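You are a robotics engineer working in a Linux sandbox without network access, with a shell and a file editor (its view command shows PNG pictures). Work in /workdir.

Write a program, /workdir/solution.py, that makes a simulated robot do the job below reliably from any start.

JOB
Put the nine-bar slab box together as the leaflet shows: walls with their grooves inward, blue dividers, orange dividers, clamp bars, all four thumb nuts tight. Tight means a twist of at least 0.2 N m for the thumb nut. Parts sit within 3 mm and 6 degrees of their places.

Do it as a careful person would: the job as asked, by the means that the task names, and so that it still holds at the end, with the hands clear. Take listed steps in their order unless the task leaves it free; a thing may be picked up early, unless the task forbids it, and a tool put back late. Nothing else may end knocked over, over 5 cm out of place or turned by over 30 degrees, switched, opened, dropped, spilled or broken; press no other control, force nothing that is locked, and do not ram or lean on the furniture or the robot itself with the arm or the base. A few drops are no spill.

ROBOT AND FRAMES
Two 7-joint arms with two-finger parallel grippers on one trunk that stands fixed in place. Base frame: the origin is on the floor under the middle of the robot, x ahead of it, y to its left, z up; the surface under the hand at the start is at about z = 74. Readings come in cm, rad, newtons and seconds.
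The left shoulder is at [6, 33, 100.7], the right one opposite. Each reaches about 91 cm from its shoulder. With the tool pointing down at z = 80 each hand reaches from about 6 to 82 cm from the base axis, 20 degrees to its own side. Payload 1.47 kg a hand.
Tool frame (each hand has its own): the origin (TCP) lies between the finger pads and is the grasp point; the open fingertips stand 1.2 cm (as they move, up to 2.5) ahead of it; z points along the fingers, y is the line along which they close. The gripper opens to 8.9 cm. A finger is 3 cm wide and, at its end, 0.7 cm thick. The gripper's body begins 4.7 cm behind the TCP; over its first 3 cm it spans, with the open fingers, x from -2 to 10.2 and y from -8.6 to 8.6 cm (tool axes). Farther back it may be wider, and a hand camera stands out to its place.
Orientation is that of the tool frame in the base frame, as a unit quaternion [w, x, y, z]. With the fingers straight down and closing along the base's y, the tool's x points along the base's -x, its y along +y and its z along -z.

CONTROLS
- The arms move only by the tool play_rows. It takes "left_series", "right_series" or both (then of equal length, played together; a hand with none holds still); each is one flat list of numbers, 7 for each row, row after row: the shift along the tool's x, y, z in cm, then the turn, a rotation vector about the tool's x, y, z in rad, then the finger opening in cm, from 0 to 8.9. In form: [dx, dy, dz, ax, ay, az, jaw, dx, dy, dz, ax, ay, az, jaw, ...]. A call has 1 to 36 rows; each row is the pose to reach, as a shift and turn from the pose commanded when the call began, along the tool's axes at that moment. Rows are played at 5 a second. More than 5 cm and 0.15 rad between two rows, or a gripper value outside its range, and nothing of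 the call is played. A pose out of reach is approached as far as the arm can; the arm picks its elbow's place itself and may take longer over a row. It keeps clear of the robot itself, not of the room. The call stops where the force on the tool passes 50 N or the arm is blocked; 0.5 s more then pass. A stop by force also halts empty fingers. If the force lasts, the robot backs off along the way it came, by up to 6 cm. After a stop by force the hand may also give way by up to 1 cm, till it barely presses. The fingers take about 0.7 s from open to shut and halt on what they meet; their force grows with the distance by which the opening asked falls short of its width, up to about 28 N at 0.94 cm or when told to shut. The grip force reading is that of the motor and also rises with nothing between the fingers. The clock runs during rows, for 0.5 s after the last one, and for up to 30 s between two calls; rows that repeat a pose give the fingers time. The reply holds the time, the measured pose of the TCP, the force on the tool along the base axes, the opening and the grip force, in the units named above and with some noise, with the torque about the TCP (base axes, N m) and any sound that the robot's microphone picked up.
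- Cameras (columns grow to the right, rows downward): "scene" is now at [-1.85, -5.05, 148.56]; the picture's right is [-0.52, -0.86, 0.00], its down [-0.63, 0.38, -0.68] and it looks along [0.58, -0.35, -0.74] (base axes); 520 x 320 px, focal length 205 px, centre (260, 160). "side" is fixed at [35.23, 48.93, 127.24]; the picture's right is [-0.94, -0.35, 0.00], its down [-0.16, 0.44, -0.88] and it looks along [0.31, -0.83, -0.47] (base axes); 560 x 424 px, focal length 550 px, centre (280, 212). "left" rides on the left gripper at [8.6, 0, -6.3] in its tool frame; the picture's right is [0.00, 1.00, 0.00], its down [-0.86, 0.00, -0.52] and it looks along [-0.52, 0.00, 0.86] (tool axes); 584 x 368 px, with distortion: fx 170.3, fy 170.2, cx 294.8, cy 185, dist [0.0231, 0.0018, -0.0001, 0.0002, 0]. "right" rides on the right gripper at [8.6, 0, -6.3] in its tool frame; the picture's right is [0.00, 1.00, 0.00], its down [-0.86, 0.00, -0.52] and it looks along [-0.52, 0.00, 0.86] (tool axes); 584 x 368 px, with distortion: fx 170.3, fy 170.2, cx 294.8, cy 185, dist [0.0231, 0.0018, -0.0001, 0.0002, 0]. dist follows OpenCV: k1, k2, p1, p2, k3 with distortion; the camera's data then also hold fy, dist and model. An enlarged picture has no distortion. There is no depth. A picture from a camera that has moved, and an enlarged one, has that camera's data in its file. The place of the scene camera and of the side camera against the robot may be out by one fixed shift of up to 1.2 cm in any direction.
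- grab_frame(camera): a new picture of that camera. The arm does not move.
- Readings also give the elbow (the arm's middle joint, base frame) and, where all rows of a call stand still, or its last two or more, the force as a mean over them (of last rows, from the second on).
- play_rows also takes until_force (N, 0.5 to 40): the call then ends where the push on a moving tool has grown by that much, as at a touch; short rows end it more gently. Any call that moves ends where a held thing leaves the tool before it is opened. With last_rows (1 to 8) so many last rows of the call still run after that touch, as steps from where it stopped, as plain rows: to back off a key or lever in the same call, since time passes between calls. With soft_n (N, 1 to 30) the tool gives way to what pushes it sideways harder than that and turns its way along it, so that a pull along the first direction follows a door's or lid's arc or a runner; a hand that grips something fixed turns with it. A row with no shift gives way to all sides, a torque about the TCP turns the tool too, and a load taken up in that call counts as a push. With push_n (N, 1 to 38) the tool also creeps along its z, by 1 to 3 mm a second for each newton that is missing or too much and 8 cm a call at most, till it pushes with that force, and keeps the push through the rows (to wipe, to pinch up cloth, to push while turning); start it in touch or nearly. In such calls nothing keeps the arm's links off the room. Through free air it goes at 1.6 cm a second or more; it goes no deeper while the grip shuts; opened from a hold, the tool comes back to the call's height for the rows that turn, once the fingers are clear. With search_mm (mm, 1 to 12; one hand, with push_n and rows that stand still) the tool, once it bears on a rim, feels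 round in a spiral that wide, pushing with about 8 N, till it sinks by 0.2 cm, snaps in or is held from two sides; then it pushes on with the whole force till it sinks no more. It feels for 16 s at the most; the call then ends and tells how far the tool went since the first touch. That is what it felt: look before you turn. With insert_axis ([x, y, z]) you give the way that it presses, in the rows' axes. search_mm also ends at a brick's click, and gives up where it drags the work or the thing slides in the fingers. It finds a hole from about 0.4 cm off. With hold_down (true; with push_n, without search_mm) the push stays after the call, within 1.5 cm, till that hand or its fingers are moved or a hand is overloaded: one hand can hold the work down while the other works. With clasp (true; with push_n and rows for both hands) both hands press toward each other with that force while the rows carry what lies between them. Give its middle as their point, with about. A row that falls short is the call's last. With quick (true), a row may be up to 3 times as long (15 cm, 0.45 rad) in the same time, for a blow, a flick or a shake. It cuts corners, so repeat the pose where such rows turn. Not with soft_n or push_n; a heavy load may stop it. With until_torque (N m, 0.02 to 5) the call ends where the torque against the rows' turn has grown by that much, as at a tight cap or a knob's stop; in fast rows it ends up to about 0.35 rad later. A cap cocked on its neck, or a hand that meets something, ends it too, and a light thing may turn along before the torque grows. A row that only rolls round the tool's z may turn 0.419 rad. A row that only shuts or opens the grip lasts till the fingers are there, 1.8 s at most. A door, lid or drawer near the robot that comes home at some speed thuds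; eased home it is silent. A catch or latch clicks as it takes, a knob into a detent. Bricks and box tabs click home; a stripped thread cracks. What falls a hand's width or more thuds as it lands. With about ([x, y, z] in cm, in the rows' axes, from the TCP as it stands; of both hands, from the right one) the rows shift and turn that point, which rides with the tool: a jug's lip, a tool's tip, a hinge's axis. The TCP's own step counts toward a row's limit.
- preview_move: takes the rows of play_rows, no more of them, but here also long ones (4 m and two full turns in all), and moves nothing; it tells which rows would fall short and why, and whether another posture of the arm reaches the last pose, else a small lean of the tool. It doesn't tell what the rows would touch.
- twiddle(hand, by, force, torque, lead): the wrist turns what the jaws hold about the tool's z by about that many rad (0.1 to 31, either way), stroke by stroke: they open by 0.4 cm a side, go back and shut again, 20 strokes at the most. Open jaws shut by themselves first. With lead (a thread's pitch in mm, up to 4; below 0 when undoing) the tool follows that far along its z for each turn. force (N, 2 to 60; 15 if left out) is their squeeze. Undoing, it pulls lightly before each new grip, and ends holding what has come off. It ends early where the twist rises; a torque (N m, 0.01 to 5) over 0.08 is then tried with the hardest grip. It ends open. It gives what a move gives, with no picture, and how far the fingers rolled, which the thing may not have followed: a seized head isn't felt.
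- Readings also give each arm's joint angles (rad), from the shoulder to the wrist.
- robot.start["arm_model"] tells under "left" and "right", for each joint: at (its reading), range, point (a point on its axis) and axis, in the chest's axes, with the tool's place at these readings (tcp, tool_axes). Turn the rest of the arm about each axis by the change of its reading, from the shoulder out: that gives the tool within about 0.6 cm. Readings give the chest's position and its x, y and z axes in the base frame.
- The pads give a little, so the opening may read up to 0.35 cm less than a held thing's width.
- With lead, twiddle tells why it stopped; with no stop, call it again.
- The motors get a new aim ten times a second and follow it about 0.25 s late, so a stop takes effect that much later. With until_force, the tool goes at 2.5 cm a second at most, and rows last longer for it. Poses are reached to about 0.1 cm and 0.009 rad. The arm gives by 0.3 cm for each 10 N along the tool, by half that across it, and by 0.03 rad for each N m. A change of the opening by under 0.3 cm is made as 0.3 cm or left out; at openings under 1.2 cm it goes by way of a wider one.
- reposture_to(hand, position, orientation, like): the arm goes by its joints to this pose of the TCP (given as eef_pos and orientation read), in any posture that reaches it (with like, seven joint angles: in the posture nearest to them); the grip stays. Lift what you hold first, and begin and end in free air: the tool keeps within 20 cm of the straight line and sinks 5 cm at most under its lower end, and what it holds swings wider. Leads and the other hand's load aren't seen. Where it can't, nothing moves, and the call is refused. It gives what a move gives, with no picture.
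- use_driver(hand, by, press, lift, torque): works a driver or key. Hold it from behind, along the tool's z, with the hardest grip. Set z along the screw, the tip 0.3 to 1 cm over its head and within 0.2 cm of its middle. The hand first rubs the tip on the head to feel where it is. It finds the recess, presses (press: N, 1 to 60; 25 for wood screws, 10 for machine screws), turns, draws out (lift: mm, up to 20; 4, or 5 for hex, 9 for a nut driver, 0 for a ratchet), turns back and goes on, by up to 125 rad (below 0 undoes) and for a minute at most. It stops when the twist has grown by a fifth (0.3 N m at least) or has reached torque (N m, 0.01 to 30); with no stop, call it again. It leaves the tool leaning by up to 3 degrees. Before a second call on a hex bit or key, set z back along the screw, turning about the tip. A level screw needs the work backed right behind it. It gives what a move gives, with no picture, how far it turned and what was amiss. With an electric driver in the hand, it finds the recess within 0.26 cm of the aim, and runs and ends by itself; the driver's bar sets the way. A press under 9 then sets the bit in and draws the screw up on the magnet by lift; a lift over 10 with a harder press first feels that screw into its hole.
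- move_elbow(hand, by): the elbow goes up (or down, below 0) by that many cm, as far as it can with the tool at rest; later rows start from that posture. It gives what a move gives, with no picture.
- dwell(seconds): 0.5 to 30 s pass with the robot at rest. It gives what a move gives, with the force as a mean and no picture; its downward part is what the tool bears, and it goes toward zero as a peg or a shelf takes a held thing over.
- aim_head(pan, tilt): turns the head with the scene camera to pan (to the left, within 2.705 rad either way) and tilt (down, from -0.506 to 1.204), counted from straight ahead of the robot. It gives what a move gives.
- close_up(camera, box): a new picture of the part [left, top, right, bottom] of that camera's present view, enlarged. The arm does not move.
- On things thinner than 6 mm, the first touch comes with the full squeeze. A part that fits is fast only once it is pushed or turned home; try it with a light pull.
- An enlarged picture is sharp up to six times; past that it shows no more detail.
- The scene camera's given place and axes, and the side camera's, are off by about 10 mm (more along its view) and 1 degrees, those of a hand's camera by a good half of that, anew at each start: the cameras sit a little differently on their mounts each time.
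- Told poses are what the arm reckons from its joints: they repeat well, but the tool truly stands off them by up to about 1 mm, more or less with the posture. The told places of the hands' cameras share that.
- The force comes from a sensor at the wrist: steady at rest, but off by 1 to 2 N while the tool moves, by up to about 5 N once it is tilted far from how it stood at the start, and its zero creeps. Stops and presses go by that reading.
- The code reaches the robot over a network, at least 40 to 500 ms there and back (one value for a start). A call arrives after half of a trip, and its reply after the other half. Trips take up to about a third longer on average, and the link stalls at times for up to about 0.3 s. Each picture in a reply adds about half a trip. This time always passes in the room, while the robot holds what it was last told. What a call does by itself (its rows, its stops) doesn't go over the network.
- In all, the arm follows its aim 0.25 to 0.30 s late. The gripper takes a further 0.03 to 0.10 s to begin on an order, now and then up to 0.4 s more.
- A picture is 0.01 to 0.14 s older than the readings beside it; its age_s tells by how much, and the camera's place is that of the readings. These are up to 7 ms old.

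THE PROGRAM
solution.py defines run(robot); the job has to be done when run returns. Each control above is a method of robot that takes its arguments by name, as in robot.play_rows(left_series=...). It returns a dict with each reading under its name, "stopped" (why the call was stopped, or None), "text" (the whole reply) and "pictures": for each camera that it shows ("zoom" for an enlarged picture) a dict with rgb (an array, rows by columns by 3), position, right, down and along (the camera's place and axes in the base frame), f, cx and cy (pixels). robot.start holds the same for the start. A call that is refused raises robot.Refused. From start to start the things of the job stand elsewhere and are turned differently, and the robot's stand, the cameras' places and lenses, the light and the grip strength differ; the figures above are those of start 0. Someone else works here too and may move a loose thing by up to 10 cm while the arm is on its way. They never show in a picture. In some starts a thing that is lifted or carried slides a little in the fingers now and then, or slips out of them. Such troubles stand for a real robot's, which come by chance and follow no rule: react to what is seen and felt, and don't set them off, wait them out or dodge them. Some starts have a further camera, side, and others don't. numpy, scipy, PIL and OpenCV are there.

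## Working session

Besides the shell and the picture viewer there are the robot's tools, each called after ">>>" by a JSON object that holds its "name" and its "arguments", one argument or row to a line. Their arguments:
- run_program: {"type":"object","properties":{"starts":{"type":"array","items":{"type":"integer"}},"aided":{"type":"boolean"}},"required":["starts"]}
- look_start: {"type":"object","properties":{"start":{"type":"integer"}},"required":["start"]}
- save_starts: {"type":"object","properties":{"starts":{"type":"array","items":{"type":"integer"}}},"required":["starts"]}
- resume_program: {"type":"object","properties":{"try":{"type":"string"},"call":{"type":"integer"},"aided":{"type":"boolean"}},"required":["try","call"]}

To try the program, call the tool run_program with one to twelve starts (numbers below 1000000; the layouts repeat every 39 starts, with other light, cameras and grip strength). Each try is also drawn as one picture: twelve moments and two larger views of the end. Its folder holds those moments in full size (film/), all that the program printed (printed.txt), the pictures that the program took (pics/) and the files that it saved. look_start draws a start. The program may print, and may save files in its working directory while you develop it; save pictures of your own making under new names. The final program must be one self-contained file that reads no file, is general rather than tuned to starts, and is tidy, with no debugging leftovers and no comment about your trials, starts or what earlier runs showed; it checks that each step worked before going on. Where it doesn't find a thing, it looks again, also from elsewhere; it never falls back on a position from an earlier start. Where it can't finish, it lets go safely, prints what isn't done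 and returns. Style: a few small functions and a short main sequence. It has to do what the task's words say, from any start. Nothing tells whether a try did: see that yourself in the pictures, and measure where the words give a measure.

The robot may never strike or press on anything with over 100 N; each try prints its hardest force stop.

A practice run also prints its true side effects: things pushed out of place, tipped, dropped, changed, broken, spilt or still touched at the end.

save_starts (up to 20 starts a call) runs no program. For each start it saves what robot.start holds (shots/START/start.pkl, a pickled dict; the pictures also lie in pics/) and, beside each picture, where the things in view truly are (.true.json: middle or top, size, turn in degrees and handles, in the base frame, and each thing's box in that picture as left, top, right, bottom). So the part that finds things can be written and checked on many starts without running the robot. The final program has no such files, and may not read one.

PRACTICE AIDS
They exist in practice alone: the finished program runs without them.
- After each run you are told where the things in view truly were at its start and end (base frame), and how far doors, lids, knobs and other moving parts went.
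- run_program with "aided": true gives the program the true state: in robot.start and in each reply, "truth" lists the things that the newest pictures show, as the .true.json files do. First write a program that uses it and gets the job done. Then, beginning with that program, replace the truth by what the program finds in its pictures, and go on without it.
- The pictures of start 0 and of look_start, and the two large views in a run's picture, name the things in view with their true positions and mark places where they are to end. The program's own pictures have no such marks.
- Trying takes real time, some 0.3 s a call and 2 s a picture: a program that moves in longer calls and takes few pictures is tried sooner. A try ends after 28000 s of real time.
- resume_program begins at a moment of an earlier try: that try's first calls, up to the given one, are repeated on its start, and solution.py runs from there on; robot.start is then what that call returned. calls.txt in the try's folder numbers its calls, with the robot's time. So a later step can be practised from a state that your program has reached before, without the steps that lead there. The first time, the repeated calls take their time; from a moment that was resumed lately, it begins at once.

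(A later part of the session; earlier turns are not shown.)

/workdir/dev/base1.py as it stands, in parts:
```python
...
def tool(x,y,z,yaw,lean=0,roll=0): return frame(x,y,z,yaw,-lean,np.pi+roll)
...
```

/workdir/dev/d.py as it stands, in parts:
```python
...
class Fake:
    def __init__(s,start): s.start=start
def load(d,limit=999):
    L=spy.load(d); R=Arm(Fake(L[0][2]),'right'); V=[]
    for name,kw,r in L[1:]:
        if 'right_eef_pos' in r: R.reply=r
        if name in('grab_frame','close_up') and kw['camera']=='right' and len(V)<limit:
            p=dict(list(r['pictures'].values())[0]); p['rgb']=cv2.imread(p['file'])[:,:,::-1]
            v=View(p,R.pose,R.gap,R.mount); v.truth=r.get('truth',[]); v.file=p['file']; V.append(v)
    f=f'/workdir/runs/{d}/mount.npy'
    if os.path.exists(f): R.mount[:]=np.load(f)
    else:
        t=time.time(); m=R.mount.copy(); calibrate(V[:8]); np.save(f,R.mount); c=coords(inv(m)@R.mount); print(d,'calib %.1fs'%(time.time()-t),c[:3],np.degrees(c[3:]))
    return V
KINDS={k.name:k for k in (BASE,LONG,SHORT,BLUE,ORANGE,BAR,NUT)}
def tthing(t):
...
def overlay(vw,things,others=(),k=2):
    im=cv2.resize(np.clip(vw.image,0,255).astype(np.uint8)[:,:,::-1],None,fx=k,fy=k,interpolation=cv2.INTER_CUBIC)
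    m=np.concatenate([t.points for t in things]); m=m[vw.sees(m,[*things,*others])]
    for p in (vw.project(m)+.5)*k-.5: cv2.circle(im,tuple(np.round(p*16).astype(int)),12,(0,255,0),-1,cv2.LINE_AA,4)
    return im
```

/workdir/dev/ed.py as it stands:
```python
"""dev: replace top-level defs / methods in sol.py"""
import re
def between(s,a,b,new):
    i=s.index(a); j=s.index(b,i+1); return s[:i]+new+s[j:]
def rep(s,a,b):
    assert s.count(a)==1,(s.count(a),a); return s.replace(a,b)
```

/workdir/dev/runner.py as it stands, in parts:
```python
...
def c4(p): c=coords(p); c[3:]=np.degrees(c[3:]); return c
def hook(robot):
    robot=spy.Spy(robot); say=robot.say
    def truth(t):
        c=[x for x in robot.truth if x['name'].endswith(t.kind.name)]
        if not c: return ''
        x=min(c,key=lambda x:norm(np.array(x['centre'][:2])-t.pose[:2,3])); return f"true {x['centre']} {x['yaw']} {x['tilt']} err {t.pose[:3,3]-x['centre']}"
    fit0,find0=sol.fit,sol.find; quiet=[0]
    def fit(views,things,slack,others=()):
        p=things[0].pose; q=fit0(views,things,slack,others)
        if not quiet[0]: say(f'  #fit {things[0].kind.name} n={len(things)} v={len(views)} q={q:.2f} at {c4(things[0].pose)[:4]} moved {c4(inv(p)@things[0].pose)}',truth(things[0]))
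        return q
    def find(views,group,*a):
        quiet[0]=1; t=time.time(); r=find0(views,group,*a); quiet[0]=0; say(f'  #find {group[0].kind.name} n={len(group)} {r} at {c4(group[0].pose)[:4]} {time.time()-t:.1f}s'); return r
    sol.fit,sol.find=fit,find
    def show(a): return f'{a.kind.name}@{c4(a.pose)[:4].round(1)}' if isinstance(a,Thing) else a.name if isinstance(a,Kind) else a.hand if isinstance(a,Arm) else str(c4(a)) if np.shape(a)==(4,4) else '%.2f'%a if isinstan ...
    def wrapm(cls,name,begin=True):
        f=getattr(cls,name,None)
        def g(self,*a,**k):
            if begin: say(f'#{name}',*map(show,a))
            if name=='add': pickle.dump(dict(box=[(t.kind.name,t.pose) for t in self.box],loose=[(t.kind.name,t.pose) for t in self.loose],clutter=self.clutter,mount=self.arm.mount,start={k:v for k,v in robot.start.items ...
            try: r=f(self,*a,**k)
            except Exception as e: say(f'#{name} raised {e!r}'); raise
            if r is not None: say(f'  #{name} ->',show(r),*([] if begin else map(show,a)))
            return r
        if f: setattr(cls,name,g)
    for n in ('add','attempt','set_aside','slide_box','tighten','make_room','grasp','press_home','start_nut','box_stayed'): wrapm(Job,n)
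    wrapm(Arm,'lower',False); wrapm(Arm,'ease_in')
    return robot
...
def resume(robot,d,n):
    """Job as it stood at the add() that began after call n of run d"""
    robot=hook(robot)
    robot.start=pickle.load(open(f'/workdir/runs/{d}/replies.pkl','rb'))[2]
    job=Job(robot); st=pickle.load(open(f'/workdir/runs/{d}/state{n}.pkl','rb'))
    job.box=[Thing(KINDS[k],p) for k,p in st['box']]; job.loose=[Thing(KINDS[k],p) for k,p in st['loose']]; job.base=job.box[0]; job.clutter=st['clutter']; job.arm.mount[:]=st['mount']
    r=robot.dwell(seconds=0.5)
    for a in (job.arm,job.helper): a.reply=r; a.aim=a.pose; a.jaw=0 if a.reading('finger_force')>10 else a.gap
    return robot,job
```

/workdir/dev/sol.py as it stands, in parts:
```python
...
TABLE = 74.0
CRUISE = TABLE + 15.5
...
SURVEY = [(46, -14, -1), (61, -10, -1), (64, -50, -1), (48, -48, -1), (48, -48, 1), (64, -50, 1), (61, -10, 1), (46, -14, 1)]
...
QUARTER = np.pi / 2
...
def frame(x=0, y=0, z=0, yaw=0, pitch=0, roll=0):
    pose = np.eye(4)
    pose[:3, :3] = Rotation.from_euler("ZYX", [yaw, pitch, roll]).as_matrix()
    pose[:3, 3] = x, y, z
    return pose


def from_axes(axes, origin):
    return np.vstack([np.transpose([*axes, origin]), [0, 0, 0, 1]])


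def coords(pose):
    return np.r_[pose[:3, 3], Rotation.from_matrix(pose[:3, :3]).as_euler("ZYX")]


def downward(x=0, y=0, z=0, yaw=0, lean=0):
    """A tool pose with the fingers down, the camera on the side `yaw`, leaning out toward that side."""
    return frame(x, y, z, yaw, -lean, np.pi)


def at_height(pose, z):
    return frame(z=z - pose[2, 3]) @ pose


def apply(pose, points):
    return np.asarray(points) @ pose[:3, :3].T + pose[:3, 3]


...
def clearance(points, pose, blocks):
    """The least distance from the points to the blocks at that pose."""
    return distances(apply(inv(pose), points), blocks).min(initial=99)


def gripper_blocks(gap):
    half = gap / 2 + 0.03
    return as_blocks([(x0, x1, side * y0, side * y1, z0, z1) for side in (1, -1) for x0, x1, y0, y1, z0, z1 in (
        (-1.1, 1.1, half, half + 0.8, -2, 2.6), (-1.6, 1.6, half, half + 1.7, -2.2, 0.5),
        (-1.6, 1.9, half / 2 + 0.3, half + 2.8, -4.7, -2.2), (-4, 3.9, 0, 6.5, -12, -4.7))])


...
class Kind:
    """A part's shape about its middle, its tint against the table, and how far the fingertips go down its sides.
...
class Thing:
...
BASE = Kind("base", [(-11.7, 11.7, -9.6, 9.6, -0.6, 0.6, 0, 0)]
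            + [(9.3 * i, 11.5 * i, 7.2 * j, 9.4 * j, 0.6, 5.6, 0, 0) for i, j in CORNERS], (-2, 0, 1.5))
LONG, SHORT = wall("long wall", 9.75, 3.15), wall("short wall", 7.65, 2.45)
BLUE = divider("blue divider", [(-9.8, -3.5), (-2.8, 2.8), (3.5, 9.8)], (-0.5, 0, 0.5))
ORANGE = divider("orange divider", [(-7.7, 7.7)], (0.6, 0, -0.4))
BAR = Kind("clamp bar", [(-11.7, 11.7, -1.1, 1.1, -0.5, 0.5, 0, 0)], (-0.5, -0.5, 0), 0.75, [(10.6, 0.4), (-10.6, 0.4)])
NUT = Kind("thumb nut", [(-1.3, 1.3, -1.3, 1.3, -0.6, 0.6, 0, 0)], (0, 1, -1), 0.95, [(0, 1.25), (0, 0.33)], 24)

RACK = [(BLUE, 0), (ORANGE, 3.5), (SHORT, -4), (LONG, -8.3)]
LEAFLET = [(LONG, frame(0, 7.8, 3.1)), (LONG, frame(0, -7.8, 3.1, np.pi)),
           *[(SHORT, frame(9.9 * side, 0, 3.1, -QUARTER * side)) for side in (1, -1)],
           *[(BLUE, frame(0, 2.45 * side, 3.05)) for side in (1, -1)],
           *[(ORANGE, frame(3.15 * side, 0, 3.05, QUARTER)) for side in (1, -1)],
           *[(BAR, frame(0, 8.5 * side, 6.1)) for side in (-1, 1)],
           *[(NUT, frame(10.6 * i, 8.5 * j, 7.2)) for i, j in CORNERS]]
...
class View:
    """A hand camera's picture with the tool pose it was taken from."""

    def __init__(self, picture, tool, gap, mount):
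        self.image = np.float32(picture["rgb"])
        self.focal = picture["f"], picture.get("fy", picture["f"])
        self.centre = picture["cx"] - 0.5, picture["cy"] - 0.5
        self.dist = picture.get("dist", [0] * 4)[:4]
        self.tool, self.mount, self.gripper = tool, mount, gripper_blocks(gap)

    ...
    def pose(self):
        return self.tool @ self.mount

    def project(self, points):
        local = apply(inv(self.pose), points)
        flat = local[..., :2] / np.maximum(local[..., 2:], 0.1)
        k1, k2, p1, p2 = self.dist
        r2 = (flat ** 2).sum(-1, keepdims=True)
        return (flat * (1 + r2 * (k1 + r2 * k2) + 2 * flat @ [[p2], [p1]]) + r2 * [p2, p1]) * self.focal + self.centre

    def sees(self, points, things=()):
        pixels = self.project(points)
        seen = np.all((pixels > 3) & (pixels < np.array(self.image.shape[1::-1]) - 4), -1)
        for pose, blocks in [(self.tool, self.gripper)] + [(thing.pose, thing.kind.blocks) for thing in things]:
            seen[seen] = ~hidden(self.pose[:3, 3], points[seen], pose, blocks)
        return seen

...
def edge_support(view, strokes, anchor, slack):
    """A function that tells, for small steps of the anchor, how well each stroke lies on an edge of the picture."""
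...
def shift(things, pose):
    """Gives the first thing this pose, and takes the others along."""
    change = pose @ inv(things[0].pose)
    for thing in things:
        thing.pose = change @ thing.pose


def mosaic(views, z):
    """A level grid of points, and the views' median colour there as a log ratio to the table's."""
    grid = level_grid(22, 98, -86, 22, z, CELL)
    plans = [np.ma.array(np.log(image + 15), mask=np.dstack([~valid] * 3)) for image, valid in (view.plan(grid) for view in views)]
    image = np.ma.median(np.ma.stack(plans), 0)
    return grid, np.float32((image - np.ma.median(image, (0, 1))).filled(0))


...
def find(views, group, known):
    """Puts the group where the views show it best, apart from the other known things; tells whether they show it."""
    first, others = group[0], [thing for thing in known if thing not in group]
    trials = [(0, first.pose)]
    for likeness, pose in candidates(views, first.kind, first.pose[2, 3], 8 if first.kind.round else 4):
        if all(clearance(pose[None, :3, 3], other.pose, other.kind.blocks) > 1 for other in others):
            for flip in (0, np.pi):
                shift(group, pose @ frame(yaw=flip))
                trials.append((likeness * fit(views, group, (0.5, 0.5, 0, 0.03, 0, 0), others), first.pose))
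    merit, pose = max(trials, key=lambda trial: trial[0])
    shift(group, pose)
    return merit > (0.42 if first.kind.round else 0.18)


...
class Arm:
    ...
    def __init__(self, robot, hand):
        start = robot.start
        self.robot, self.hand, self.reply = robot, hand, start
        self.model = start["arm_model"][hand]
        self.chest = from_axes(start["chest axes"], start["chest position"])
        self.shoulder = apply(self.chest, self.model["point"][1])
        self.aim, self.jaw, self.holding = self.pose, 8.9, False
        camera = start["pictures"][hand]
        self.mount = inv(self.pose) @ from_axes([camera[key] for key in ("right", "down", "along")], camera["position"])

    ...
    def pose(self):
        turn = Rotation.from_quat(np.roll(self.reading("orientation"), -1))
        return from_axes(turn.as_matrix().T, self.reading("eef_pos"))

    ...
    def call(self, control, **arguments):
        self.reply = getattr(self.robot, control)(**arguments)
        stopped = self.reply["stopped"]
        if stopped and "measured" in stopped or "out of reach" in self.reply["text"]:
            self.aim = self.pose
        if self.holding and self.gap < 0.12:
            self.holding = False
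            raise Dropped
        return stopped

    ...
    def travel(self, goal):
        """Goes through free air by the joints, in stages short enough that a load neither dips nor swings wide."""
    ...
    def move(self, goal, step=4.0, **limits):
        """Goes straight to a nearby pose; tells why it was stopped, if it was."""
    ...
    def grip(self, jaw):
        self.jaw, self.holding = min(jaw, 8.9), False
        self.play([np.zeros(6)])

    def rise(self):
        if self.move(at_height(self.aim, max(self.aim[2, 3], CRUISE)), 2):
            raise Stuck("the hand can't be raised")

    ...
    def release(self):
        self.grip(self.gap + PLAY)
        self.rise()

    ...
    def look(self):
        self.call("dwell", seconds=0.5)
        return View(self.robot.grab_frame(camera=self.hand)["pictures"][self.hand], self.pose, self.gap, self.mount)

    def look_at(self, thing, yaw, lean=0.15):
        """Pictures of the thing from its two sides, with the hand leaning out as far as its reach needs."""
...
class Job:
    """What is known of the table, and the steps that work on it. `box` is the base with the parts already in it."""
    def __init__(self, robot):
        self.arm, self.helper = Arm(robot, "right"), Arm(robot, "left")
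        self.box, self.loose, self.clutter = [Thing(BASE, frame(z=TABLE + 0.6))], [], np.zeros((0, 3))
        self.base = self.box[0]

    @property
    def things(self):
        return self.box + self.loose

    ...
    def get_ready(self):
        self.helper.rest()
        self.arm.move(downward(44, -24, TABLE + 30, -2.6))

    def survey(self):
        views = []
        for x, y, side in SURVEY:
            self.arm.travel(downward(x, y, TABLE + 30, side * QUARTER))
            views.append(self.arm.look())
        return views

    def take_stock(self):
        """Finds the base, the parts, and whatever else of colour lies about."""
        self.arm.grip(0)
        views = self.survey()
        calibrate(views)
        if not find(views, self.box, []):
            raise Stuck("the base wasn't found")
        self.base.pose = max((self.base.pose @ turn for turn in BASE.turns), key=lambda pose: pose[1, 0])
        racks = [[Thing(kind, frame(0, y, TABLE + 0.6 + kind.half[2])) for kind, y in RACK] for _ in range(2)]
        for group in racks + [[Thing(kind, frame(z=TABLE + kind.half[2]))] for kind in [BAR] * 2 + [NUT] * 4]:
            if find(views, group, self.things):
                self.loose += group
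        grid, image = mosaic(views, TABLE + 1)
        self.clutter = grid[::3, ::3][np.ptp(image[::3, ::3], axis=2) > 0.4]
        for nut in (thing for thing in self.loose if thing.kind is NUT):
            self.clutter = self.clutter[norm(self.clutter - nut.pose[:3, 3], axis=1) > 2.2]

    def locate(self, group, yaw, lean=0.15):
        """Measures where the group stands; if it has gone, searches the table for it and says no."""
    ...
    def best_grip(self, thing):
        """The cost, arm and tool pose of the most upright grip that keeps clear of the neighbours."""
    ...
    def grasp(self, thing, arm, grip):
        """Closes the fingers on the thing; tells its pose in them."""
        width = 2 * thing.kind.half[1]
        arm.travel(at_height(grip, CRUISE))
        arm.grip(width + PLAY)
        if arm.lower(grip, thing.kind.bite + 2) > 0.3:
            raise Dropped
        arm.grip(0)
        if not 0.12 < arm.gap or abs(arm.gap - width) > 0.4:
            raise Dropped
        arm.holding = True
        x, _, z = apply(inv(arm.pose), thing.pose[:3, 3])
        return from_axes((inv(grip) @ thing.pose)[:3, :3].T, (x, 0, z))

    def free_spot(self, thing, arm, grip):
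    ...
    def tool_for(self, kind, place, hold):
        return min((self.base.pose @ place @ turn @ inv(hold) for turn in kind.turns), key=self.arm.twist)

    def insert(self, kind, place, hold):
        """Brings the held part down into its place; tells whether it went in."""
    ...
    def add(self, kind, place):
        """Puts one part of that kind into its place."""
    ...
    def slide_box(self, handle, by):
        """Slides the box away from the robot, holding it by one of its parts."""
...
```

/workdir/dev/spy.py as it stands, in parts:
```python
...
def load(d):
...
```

```bash
cd /workdir; W=200 dev/lg 020_start48 1066 1075; grep -E "first touch" runs/020_start48/log.txt | sed -E 's/ +/ /g; s/T=\[[^]]*\]//; s/ t=[0-9.]+//; s/the right tool went since the//' | cut -c1-150 | head -12; python - <<'E'
import sys; sys.path.insert(0,'/workdir/dev')
import spy,cv2,numpy as np
L=spy.load('020_start48'); last=None
for i,(n,kw,r) in enumerate(L):
    for t in r.get('truth',[]):
        if t['name']=='thumb nut' and i>730 and t['centre'][1]<-33 and t['centre'][0]<60 and t['centre'][2]<76:
            k=(t['centre'],t['tilt'])
            if k!=last: print(i,t['centre'],t['yaw'],t['tilt'],t['size']); last=k
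ims=[cv2.imread(list(L[i][2]['pictures'].values())[0]['file']) for i in range(730,795) if L[i][2].get('pictures')]
L=spy.load('020_start47'); fs=[list(r['pictures'].values())[0]['file'] for n,k,r in L[1:] if r.get('pictures')]
import re
t=open('/workdir/runs/020_start47/log.txt').read().split('\n'); j=[i for i,l in enumerate(t) if 'n=9 v=2 q=0.37' in l][0]; n=int(t[j-1].split()[0])
a=[cv2.imread(list(L[k][2]['pictures'].values())[0]['file']) for k in (n-3,n)]
cv2.imwrite('/workdir/pics/m1.png',np.vstack([np.hstack([ims[1],ims[-3]]),np.hstack(a)]))
E
```

```text
797 play_ p=[55.83,-39.78,83.82] a=-178.9,-0.3,-0.3 F=[2.2,1.2,0.2] T=[-0.06,-0.13,0.0] g=2.55
798 play_ p=[55.82,-39.79,83.91] a=-178.9,-0.3,-0.5 F=[3.6,0.8,-2.7] T=[-0.02,-0.19,-0.01] g=2.55
799 play_ p=[55.82,-39.77,84.08] a=-178.9,-0.3,-0.5 F=[3.2,0.9,-2.5] T=[-0.06,-0.16,0.0] g=2.55
800 play_ p=[55.8,-39.75,84.28] a=-178.9,-0.3,-0.5 F=[3.3,0.8,-2.5] T=[-0.06,-0.13,0.0] g=2.55
801 play_ p=[55.81,-39.79,84.5] a=-178.7,-0.2,-0.5 F=[1.2,1.6,-1.8] T=[-0.05,-0.08,0.0] g=2.55
802 play_ p=[55.81,-39.81,84.71] a=-178.5,-0.3,-0.5 F=[1.6,2.5,-2.2] T=[-0.01,-0.12,-0.01] g=2.55
803 play_ p=[55.69,-39.89,84.96] a=-178.6,-0.2,-0.5 F=[-0.5,0.6,-1.2] T=[-0.08,-0.08,-0.01] g=2.55
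804 play_ p=[55.7,-39.85,85.18] a=-178.5,-0.2,-0.3 F=[-0.4,0.5,-1.2] T=[-0.06,-0.06,0.0] g=2.55
 #start_nut -> False
805 play_ p=[55.7,-39.84,89.5] a=-178.5,-0.2,-0.3 F=[-0.3,0.6,-1.2] T=[-0.08,-0.05,-0.01] g=2.55
491 play_ p=[73.44,-19.02,84.41] a=12.7,0.4,-0.5 F=[0.5,0.3,-0.2]  g=2.52  first touch: [-0.11, 0.21, -0.41] | stopped in row 5 (right hand): it sank 
578 play_ p=[56.4,-18.62,84.4] a=13.4,0.9,-0.1 F=[-0.1,0.8,-0.7]  g=2.52  first touch: [-0.04, 0.0, -0.01] | stopped in row 5 (right hand): it sank an
665 play_ p=[72.75,-40.21,84.42] a=-1.1,0.3,-0.2 F=[-0.1,0.5,0.0]  g=2.52  first touch: [-0.1, 0.02, -0.34] | stopped in row 5 (right hand): it sank a
796 play_ p=[55.71,-39.82,83.81] a=-1.4,0.5,0.2 F=[-0.4,0.6,0.2]  g=2.55  first touch: [-0.09, -0.07, -0.02] | stopped in row 5 (right hand): it sank 
817 play_ p=[55.76,-39.71,83.8] a=-1.9,-0.0,0.1 F=[-0.5,0.5,-0.2]  g=2.52  first touch: [-0.06, 0.04, -0.94] | stopped in row 5 (right hand): it sank 
838 play_ p=[55.6,-39.72,83.78] a=-2.2,0.6,-0.1 F=[-0.2,0.8,-0.3]  g=2.52  first touch: [-0.13, -0.01, 0.0] | stopped in row 5 (right hand): it sank a
881 play_ p=[55.65,-39.79,83.87] a=-1.7,0.3,0.1 F=[-0.3,0.1,0.2]  g=2.52  first touch: [-0.11, -0.03, -0.02] | stopped in row 5 (right hand): it sank 
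902 play_ p=[55.58,-39.77,83.83] a=-1.8,0.5,0.2 F=[-0.9,-0.1,0.5]  g=2.52  first touch: [-0.14, 0.02, -0.02] | stopped in row 5 (right hand): it sank 
923 play_ p=[55.44,-39.75,83.81] a=-2.5,0.5,-0.2 F=[-2.0,0.8,1.0]  g=2.52  first touch: [-0.21, -0.01, -0.01] | stopped in row 5 (right hand): it sank
966 play_ p=[55.39,-39.69,83.92] a=-3.2,0.7,-0.3 F=[0.9,0.3,0.2]  g=2.59  first touch: [-0.17, 0.01, -0.01] | stopped in row 5 (right hand): it sank a
987 play_ p=[55.39,-39.6,83.86] a=-2.7,0.8,-0.2 F=[0.2,-0.3,0.6]  g=2.59  first touch: [-0.13, 0.11, -0.05] | stopped in row 5 (right hand): it sank a
1008 play_ p=[55.11,-39.58,83.82] a=-2.9,0.6,0.0 F=[0.7,0.3,-0.6]  g=2.59  first touch: [-0.38, 0.04, -0.01] | stopped in row 5 (right hand): it sank 
731 [41.5, -46.2, 74.6] -124.0 0 [2.6, 2.6, 1.2]
786 [53.0, -42.2, 74.6] 134.0 180 [2.6, 2.6, 1.2]
858 [53.0, -42.1, 74.6] 121.0 180 [2.6, 2.6, 1.2]
871 [53.0, -42.0, 74.6] 121.0 180 [2.6, 2.6, 1.2]
943 [53.1, -42.0, 75.6] 120.0 180 [2.6, 2.6, 1.2]
944 [53.1, -42.1, 74.6] 120.0 180 [2.6, 2.6, 1.2]
956 [53.0, -42.0, 74.6] 120.0 180 [2.6, 2.6, 1.2]
1028 [53.1, -42.0, 75.5] 119.0 179 [2.6, 2.6, 1.2]
1029 [52.9, -42.2, 74.6] 118.0 180 [2.6, 2.6, 1.2]
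1111 [52.9, -42.1, 75.8] 106.0 180 [2.6, 2.6, 1.2]
1113 [52.9, -42.1, 74.6] 106.0 180 [2.6, 2.6, 1.2]
1126 [52.9, -42.0, 74.6] 106.0 180 [2.6, 2.6, 1.2]
1127 [51.2, -41.7, 74.6] 46.0 1 [2.6, 2.6, 1.2]
1128 [51.2, -41.6, 74.6] 46.0 0 [2.6, 2.6, 1.2]
```

View /workdir/pics/m1.png

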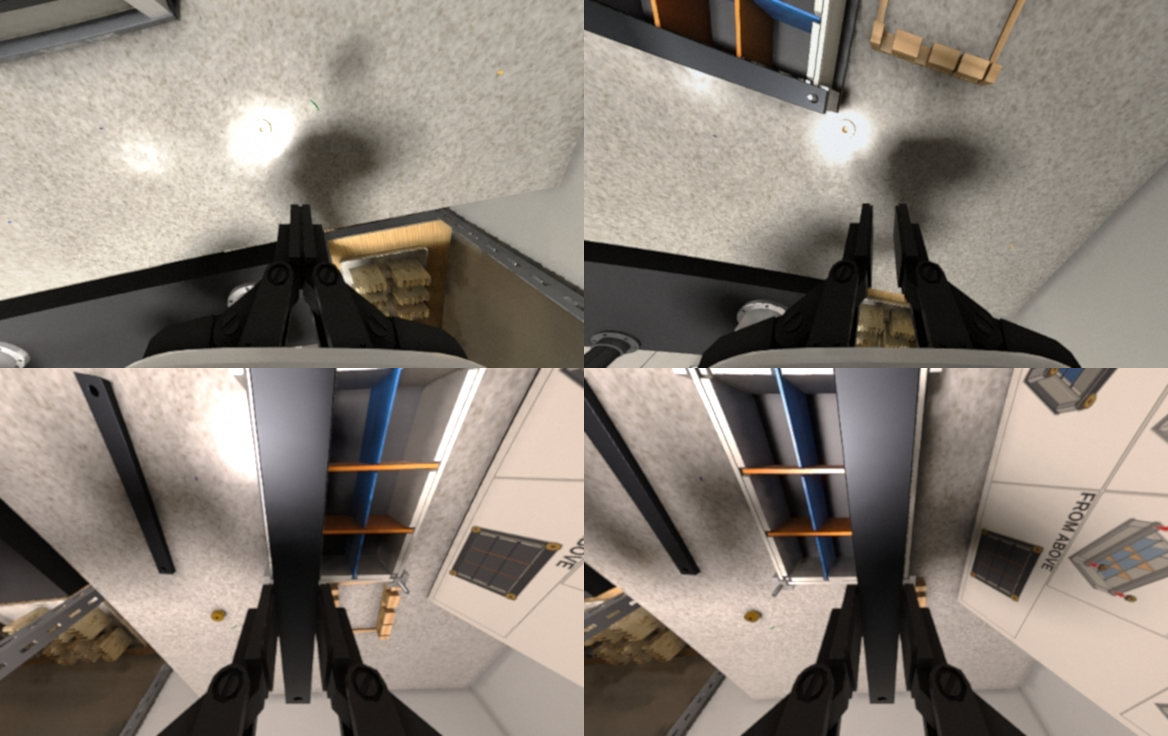

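```bash
cd /workdir; cat > solution.py <<'E'
import sys; sys.path.insert(0,'/workdir/dev')
from runner import *
def run(robot):
    robot=hook(robot); job=Job(robot); a=job.arm; job.get_ready(); a.grip(0); job.survey()
    for p in (downward(50,-6,80,0,0.9),downward(58,-6,86,0,0.5),downward(69,-22,86,QUARTER,0.5),downward(69,-66,80,QUARTER,0.7),downward(50,-51,80,0,0.9)):
        a.travel(at_height(p,CRUISE)); a.move(p); a.look(); robot.close_up(camera='right',box=[192,90,392,230]); a.rise()
E
```

```text
(no output)
```

>>> {"name": "run_program", "arguments": {
  "starts": [49],
  "aided": true
}}

```text
start 49: the program crashed; ended at 68 s after 52 calls; force stops 0; side effects: none; picture: runs/021_start49/film.png
truly, at the start (base frame, cm): slab box base middle [68.4, -29.9, 78.1], turned -82.0 degrees; long wall middle [68.9, -11.7, 77.1], turned 0.0 degrees; long wall middle [68.9, -45.1, 77.1], turned -180.0 degrees; short wall middle [68.9, -7.4, 77.1], turned 0.0 degrees; short wall middle [68.9, -49.4, 77.1], turned -180.0 degrees; blue divider middle [68.9, -3.4, 77.1], turned 0.0 degrees; blue divider middle [68.9, -53.4, 77.1], turned -180.0 degrees; orange divider middle [68.9, 0.1, 77.1], turned 0.0 degrees; orange divider middle [68.9, -56.9, 77.1], turned -180.0 degrees; clamp bar middle [42.7, -5.1, 74.5], turned 59.0 degrees; clamp bar middle [35.6, -45.5, 74.5], turned -73.0 degrees; thumb nut middle [59.2, 5.2, 74.6], turned -38.0 degrees; thumb nut middle [48.1, -19.0, 74.6], turned 153.0 degrees; thumb nut middle [45.3, -54.9, 74.6], turned -92.0 degrees; thumb nut middle [63.4, -67.2, 74.6], turned 139.0 degrees; green soap strip middle [54.9, 9.8, 74.7], turned 0.0 degrees
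truly, at the end (base frame, cm): slab box base middle [68.4, -29.9, 78.1], turned -82.0 degrees; long wall middle [68.9, -11.7, 77.1], turned 0.0 degrees; long wall middle [68.9, -45.1, 77.1], turned -180.0 degrees; short wall middle [68.9, -7.4, 77.1], turned 0.0 degrees; short wall middle [68.9, -49.4, 77.1], turned -180.0 degrees; blue divider middle [68.9, -3.4, 77.1], turned 0.0 degrees; blue divider middle [68.9, -53.4, 77.1], turned -180.0 degrees; orange divider middle [68.9, 0.1, 77.1], turned 0.0 degrees; orange divider middle [68.9, -56.9, 77.1], turned -180.0 degrees; clamp bar middle [42.7, -5.1, 74.5], turned 59.0 degrees; clamp bar middle [35.6, -45.5, 74.5], turned -73.0 degrees; thumb nut middle [59.2, 5.2, 74.6], turned -38.0 degrees; thumb nut middle [48.1, -19.0, 74.6], turned 153.0 degrees; thumb nut middle [45.3, -54.9, 74.6], turned -92.0 degrees; thumb nut middle [63.4, -67.2, 74.6], turned 139.0 degrees; slab box leaflet middle [93.1, -27.5, 87.3], turned -89.0 degrees
Traceback (most recent call last):
  File "solution.py", line 6, in run
    a.travel(at_height(p,CRUISE)); a.move(p); a.look(); robot.close_up(camera='right',box=[192,90,392,230]); a.rise()
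    ~~~~~~~~^^^^^^^^^^^^^^^^^^^^^
  File "/workdir/dev/sol.py", line 416, in travel
    if self.call("reposture_to", hand=self.hand, position=goal[:3, 3].tolist(), like=angles.tolist(),
       ~~~~~~~~~^^^^^^^^^^^^^^^^^^^^^^^^^^^^^^^^^^^^^^^^^^^^^^^^^^^^^^^^^^^^^^^^^^^^^^^^^^^^^^^^^^^^^
  File "/workdir/dev/sol.py", line 357, in call
    self.reply = getattr(self.robot, control)(**arguments)
                 ~~~~~~~~~~~~~~~~~~~~~~~~~~~~^^^^^^^^^^^^^
  File "/workdir/dev/spy.py", line 14, in call
    try: r=getattr(s.robot,name)(**kw)
           ~~~~~~~~~~~~~~~~~~~~~^^^^^^
Refused: it found no way there; nothing moved
```

```bash
cd /workdir; ls runs/021_start49/pics | grep png | tr '\n' ' '; python - <<'E'
import cv2,glob,numpy as np
fs=sorted(glob.glob('runs/021_start49/pics/*.png'))[-8:]
ims=[cv2.imread(f) for f in fs]; print([i.shape for i in ims])
cv2.imwrite('pics/m1.png',np.vstack([np.hstack([cv2.resize(ims[k][60:240,150:440],(725,450),interpolation=cv2.INTER_CUBIC),cv2.resize(ims[k+1],(643,450))]) for k in (0,4)]))
E
```

```text
000_left.png 000_right.png 000_scene.png 000_side.png 008_right.png 011_right.png 015_right.png 019_right.png 023_right.png 026_right.png 030_right.png 033_right.png 043_right.png 044_zoom.png 050_right.png 051_zoom.png 060_right.png 061_zoom.png [(368, 584, 3), (368, 584, 3), (368, 584, 3), (372, 584, 3), (368, 584, 3), (372, 584, 3), (368, 584, 3), (372, 584, 3)]
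```

View /workdir/pics/m1.png

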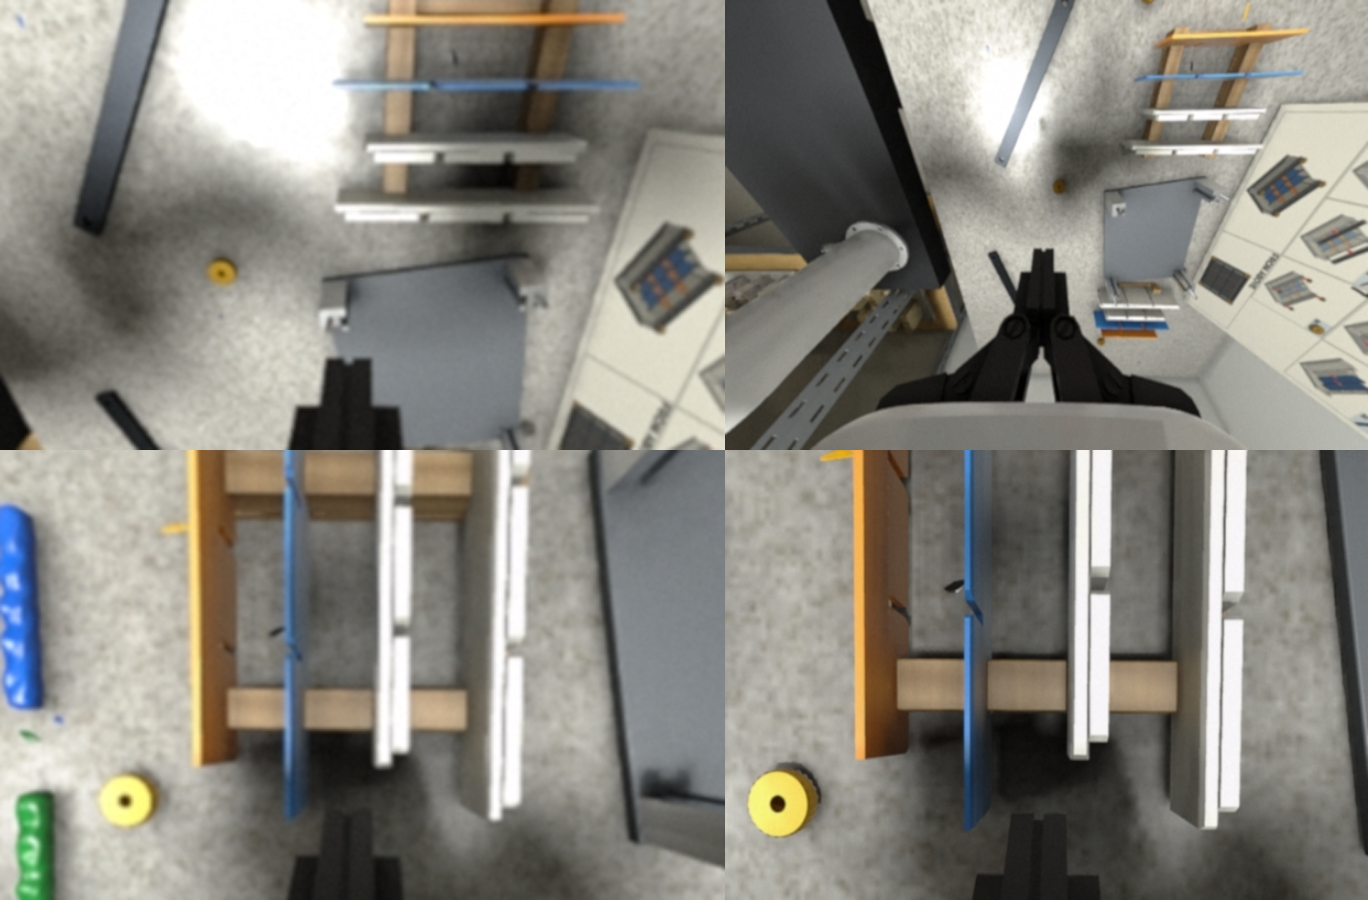

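```bash
cd /workdir/dev; python - <<'E'
from d import *
V=load('020_start48')
S=[v for v in V if abs(v.tool[2,3]-104)<.3][-8:]
near=[v for v in V[-60:] if v.tool[2,3]<100 and v.sees(np.array([[68.9,-6,75.]]))[0] and norm(v.pose[:2,3]-[68.9,-6])<20]
print(len(S),len(near))
W=S+near[:4]
c=frame(68.9,-3.4,74)
def score(p):
    x,w,y0,y1,h=p
    k=Kind('r',[(s*x-w,s*x+w,y0,y1,0,h,0,0) for s in (1,-1)],(0,0,0)); t=Thing(k,c)
    st=apply(c,k.strokes); tot=[]
    for v in W:
        part=st[v.sees(st.mean(1),[t])]
        if len(part)>5: tot.append(edge_support(v,part,c,np.zeros(6)+1e-9)(np.zeros((1,6))))
    return np.concatenate(tot).mean(),t
p=np.array([4.5,.8,-10,4.8,2.4])
for it in range(3):
    for i,r in ((0,1),(4,1),(1,.4),(2,1),(3,1)):
        best=max((score(p+np.eye(5)[i]*d)[0],d) for d in np.linspace(-r,r,21)/(1+it)); p[i]+=best[1]
    print(p,best[0])
t=score(p)[1]
ims=[]
for v in (S[0],S[1],S[6],near[0]):
    im=overlay(v,[t],k=4); u=(v.project(np.array([68.9,-6,75.]))*4).astype(int); im=cv2.copyMakeBorder(im,300,300,300,300,0); ims.append(im[u[1]+50:u[1]+550,u[0]:u[0]+600])
cv2.imwrite('/workdir/pics/m1.png',np.vstack([np.hstack(ims[:2]),np.hstack(ims[2:])]))
E
```

```text
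020_start48 calib 3.3s [-0.25  0.24  0.46] [-0.34 -0.01 -0.44]
8 14
[  5.1    0.76 -10.1    3.8    2.2 ] 1.2640606
[  5.15   0.8  -10.1    3.7    2.2 ] 1.3230982
[  5.15   0.81 -10.13   3.7    2.27] 1.3345585
```

View /workdir/pics/m1.png

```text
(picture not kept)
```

```bash
cd /workdir/dev; cp sol.py sol_020.py; python - <<'E'
from ed import *
s=open('sol.py').read()
s=rep(s,'''
RACK = [(BLUE, 0), (ORANGE, 3.5), (SHORT, -4), (LONG, -8.3)]
''','''RACK = Kind("rack", [(4.35 * side, 5.95 * side, -10.1, 4.9, 0, 2.2, 0, 0) for side in (1, -1)]
            + [(-4.35, 4.35, y, y + 1, 0, 0.6, 0, 0) for y in (-10.1, 3.9)], (0.6, 0, -0.4))

SLOTS = [(BLUE, 0), (ORANGE, 3.5), (SHORT, -4), (LONG, -8.3)]
''')
s=rep(s,'def __init__(self, picture, tool, gap, mount):','def __init__(self, picture, tool, mount, screens):')
s=rep(s,'''"""A hand camera's picture with the tool pose it was taken from."""''','''"""A hand camera's picture, with the tool pose it was taken from and the (pose, blocks) that stood before the lens."""''')
s=rep(s,'self.tool, self.mount, self.gripper = tool, mount, gripper_blocks(gap)','self.tool, self.mount, self.screens = tool, mount, screens')
s=rep(s,'in [(self.tool, self.gripper)] + [(thing','in self.screens + [(thing')
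s=rep(s,'''        return View(self.robot.grab_frame(camera=self.hand)["pictures"][self.hand], self.pose, self.gap, self.mount)
''','''        screens = [(self.pose, gripper_blocks(self.gap))]
        if self.held:
            screens.append((self.pose @ self.held.pose, self.held.kind.blocks))
        return View(self.robot.grab_frame(camera=self.hand)["pictures"][self.hand], self.pose, self.mount, screens)
''')
s=rep(s,'self.aim, self.jaw, self.holding = self.pose, 8.9, False','self.aim, self.jaw, self.held = self.pose, 8.9, None')
s=rep(s,'self.jaw, self.holding = min(jaw, 8.9), False','self.jaw, self.held = min(jaw, 8.9), None')
s=s.replace('self.holding = False','self.held = None').replace('self.holding','self.held')
s=rep(s,'''        arm.holding = True
''','')
s=rep(s,'''        return from_axes((inv(grip) @ thing.pose)[:3, :3].T, (x, 0, z))
''','''        arm.held = Thing(thing.kind, from_axes((inv(grip) @ thing.pose)[:3, :3].T, (x, 0, z)))
        return arm.held.pose
''')
s=rep(s,'''        racks = [[Thing(kind, frame(0, y, TABLE + 0.6 + kind.half[2])) for kind, y in RACK] for _ in range(2)]
''','''        racks = [[Thing(kind, frame(0, y, TABLE + 0.6 + kind.half[2])) for kind, y in SLOTS] for _ in range(2)]
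''')
s=rep(s,'''        grid, image = mosaic(views, TABLE + 1)
''','''        self.racks = [Thing(RACK, at_height(thing.pose, TABLE)) for thing in self.loose if thing.kind is BLUE]
        grid, image = mosaic(views, TABLE + 1)
''')
s=rep(s,'''        self.base = self.box[0]
''','''        self.base, self.racks = self.box[0], []
''')
s=rep(s,'return self.box + self.loose','return self.box + self.loose + self.racks')
s=rep(s,'''    shift(group, pose)
    return merit > (0.42 if first.kind.round else 0.18)
''','''    shift(group, pose)
    return pose is not trials[0][1]
''')
s=rep(s,'''    trials = [(0, first.pose)]
''','''    trials = [(0.42 if first.kind.round else 0.18, first.pose)]
''')
s=rep(s,'merit, pose = max(trials','_, pose = max(trials')
open('sol.py','w').write(s)
d=open('d.py').read()
d=rep(d,'View(p,R.pose,R.gap,R.mount)','View(p,R.pose,R.mount,[(R.pose,gripper_blocks(R.gap))]); v.n=n')
d=rep(d,'for name,kw,r in L[1:]:','for n,(name,kw,r) in list(enumerate(L))[1:]:')
open('d.py','w').write(d)
r=open('runner.py').read()
r=rep(r,"if name=='add': pickle.dump(dict(box=[(t.kind.name,t.pose) for t in self.box],loose=[(t.kind.name,t.pose) for t in self.loose],clutter=self.clutter,mount=self.arm.mount,start={k:v for k,v in robot.start.items() if k=='arm_model'}),open(f'state{robot.n}.pkl','wb'))","if name=='add': dump(self,f'state{robot.n}.pkl')")
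r=rep(r,"def hook(robot):","""def dump(job,f,**more):
    pickle.dump(dict({k:[(t.kind.name,t.pose) for t in getattr(job,k)] for k in('box','loose','racks')},clutter=job.clutter,mount=job.arm.mount,**more),open(f,'wb'))
def let_fall(arm,goal,rng):
    'opens the jaws somewhere on the way to goal'
    ch=inv(arm.aim)@goal; row=np.r_[ch[:3,3],Rotation.from_matrix(ch[:3,:3]).as_rotvec()]
    row*=min(1,rng.uniform(4,26)/norm(row[:3])); n=int(max(norm(row[:3])/4,norm(row[3:])/0.14))+1
    jaws=[0]*n; jaws[-2:]=[arm.gap+1.2]*len(jaws[-2:]); held,arm.held=arm.held,None
    arm.call('play_rows',right_series=[float(v) for r,j in zip(np.linspace(0,row,n+1)[1:],jaws) for v in (*r,j)]); arm.aim=arm.pose
    arm.grip(0); arm.held=held; arm.call('dwell',seconds=0.5)
def hook(robot):""")
r=rep(r,"for k in (BASE,LONG","for k in (RACK,BASE,LONG")
r=rep(r,"job.base=job.box[0];","job.racks=[Thing(RACK,p) for k,p in st.get('racks',[])]; job.base=job.box[0];")
open('runner.py','w').write(r)
E
cat > ../solution.py <<'E'
import sys; sys.path.insert(0,'/workdir/dev')
from runner import *
import os
def run(robot):
    seed=int(abs(np.sum(robot.start['pictures']['right']['rgb'],dtype=np.int64)))%100003; rng=np.random.default_rng(seed)
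    robot=hook(robot); job=Job(robot); a=job.arm; job.get_ready(); job.take_stock()
    stage,kinds=[(1,(LONG,BLUE,BLUE)),(2,(SHORT,SHORT,ORANGE,ORANGE)),(4,(BLUE,BLUE,BAR,BAR)),(4,(ORANGE,ORANGE,BAR,NUT,NUT))][seed%4]
    for k,(kind,place) in enumerate(LEAFLET[:stage]):
        job.add(kind,place)
        if k==0 and stage>1 and all(clearance(t.points,frame(-4)@job.base.pose,BASE.blocks)>.5 for t in job.loose): job.slide_box(job.box[1],-4)
    for kind in kinds:
        t=min((t for t in job.loose if t.kind is kind),key=lambda t:job.best_grip(t)[0])
        _,arm,grip=job.best_grip(t)
        if not job.locate([t],coords(grip)[3]): continue
        _,arm,grip=job.best_grip(t)
        try:
            hold=job.grasp(t,arm,grip); a.rise()
            goal=job.tool_for(kind,[p for k,p in LEAFLET if k is kind][-1 if kind is LONG or t.pose[1,3]<-30 else 0],hold)
            let_fall(a,downward(*job.base.pose[:2,3]+rng.normal(size=2)*3,92,coords(goal)[3]),rng)
        except Dropped: pass
        at=a.pose@hold; a.release(); job.loose.remove(t); n0=robot.n
        seen=[]
        for x,y,side in SURVEY:
            a.travel(downward(x,y,TABLE+30,side*QUARTER)); a.look(); seen+=[u for u in robot.truth if u['name']==kind.name]
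        u=min(seen,key=lambda u:norm(u['centre'][:2]-at[:2,3])); t.pose=frame(*u['centre'])
        a.look_at(t,QUARTER); a.look_at(t,-QUARTER)
        dump(job,f'drop{n0}.pkl',kind=kind.name,at=at,true=u,n0=n0,n1=robot.n)
        print(kind.name,u['centre'],u['yaw'],u['tilt'],'from',c4(at)[[0,1,3]].round())
E
```

```text
(no output)
```

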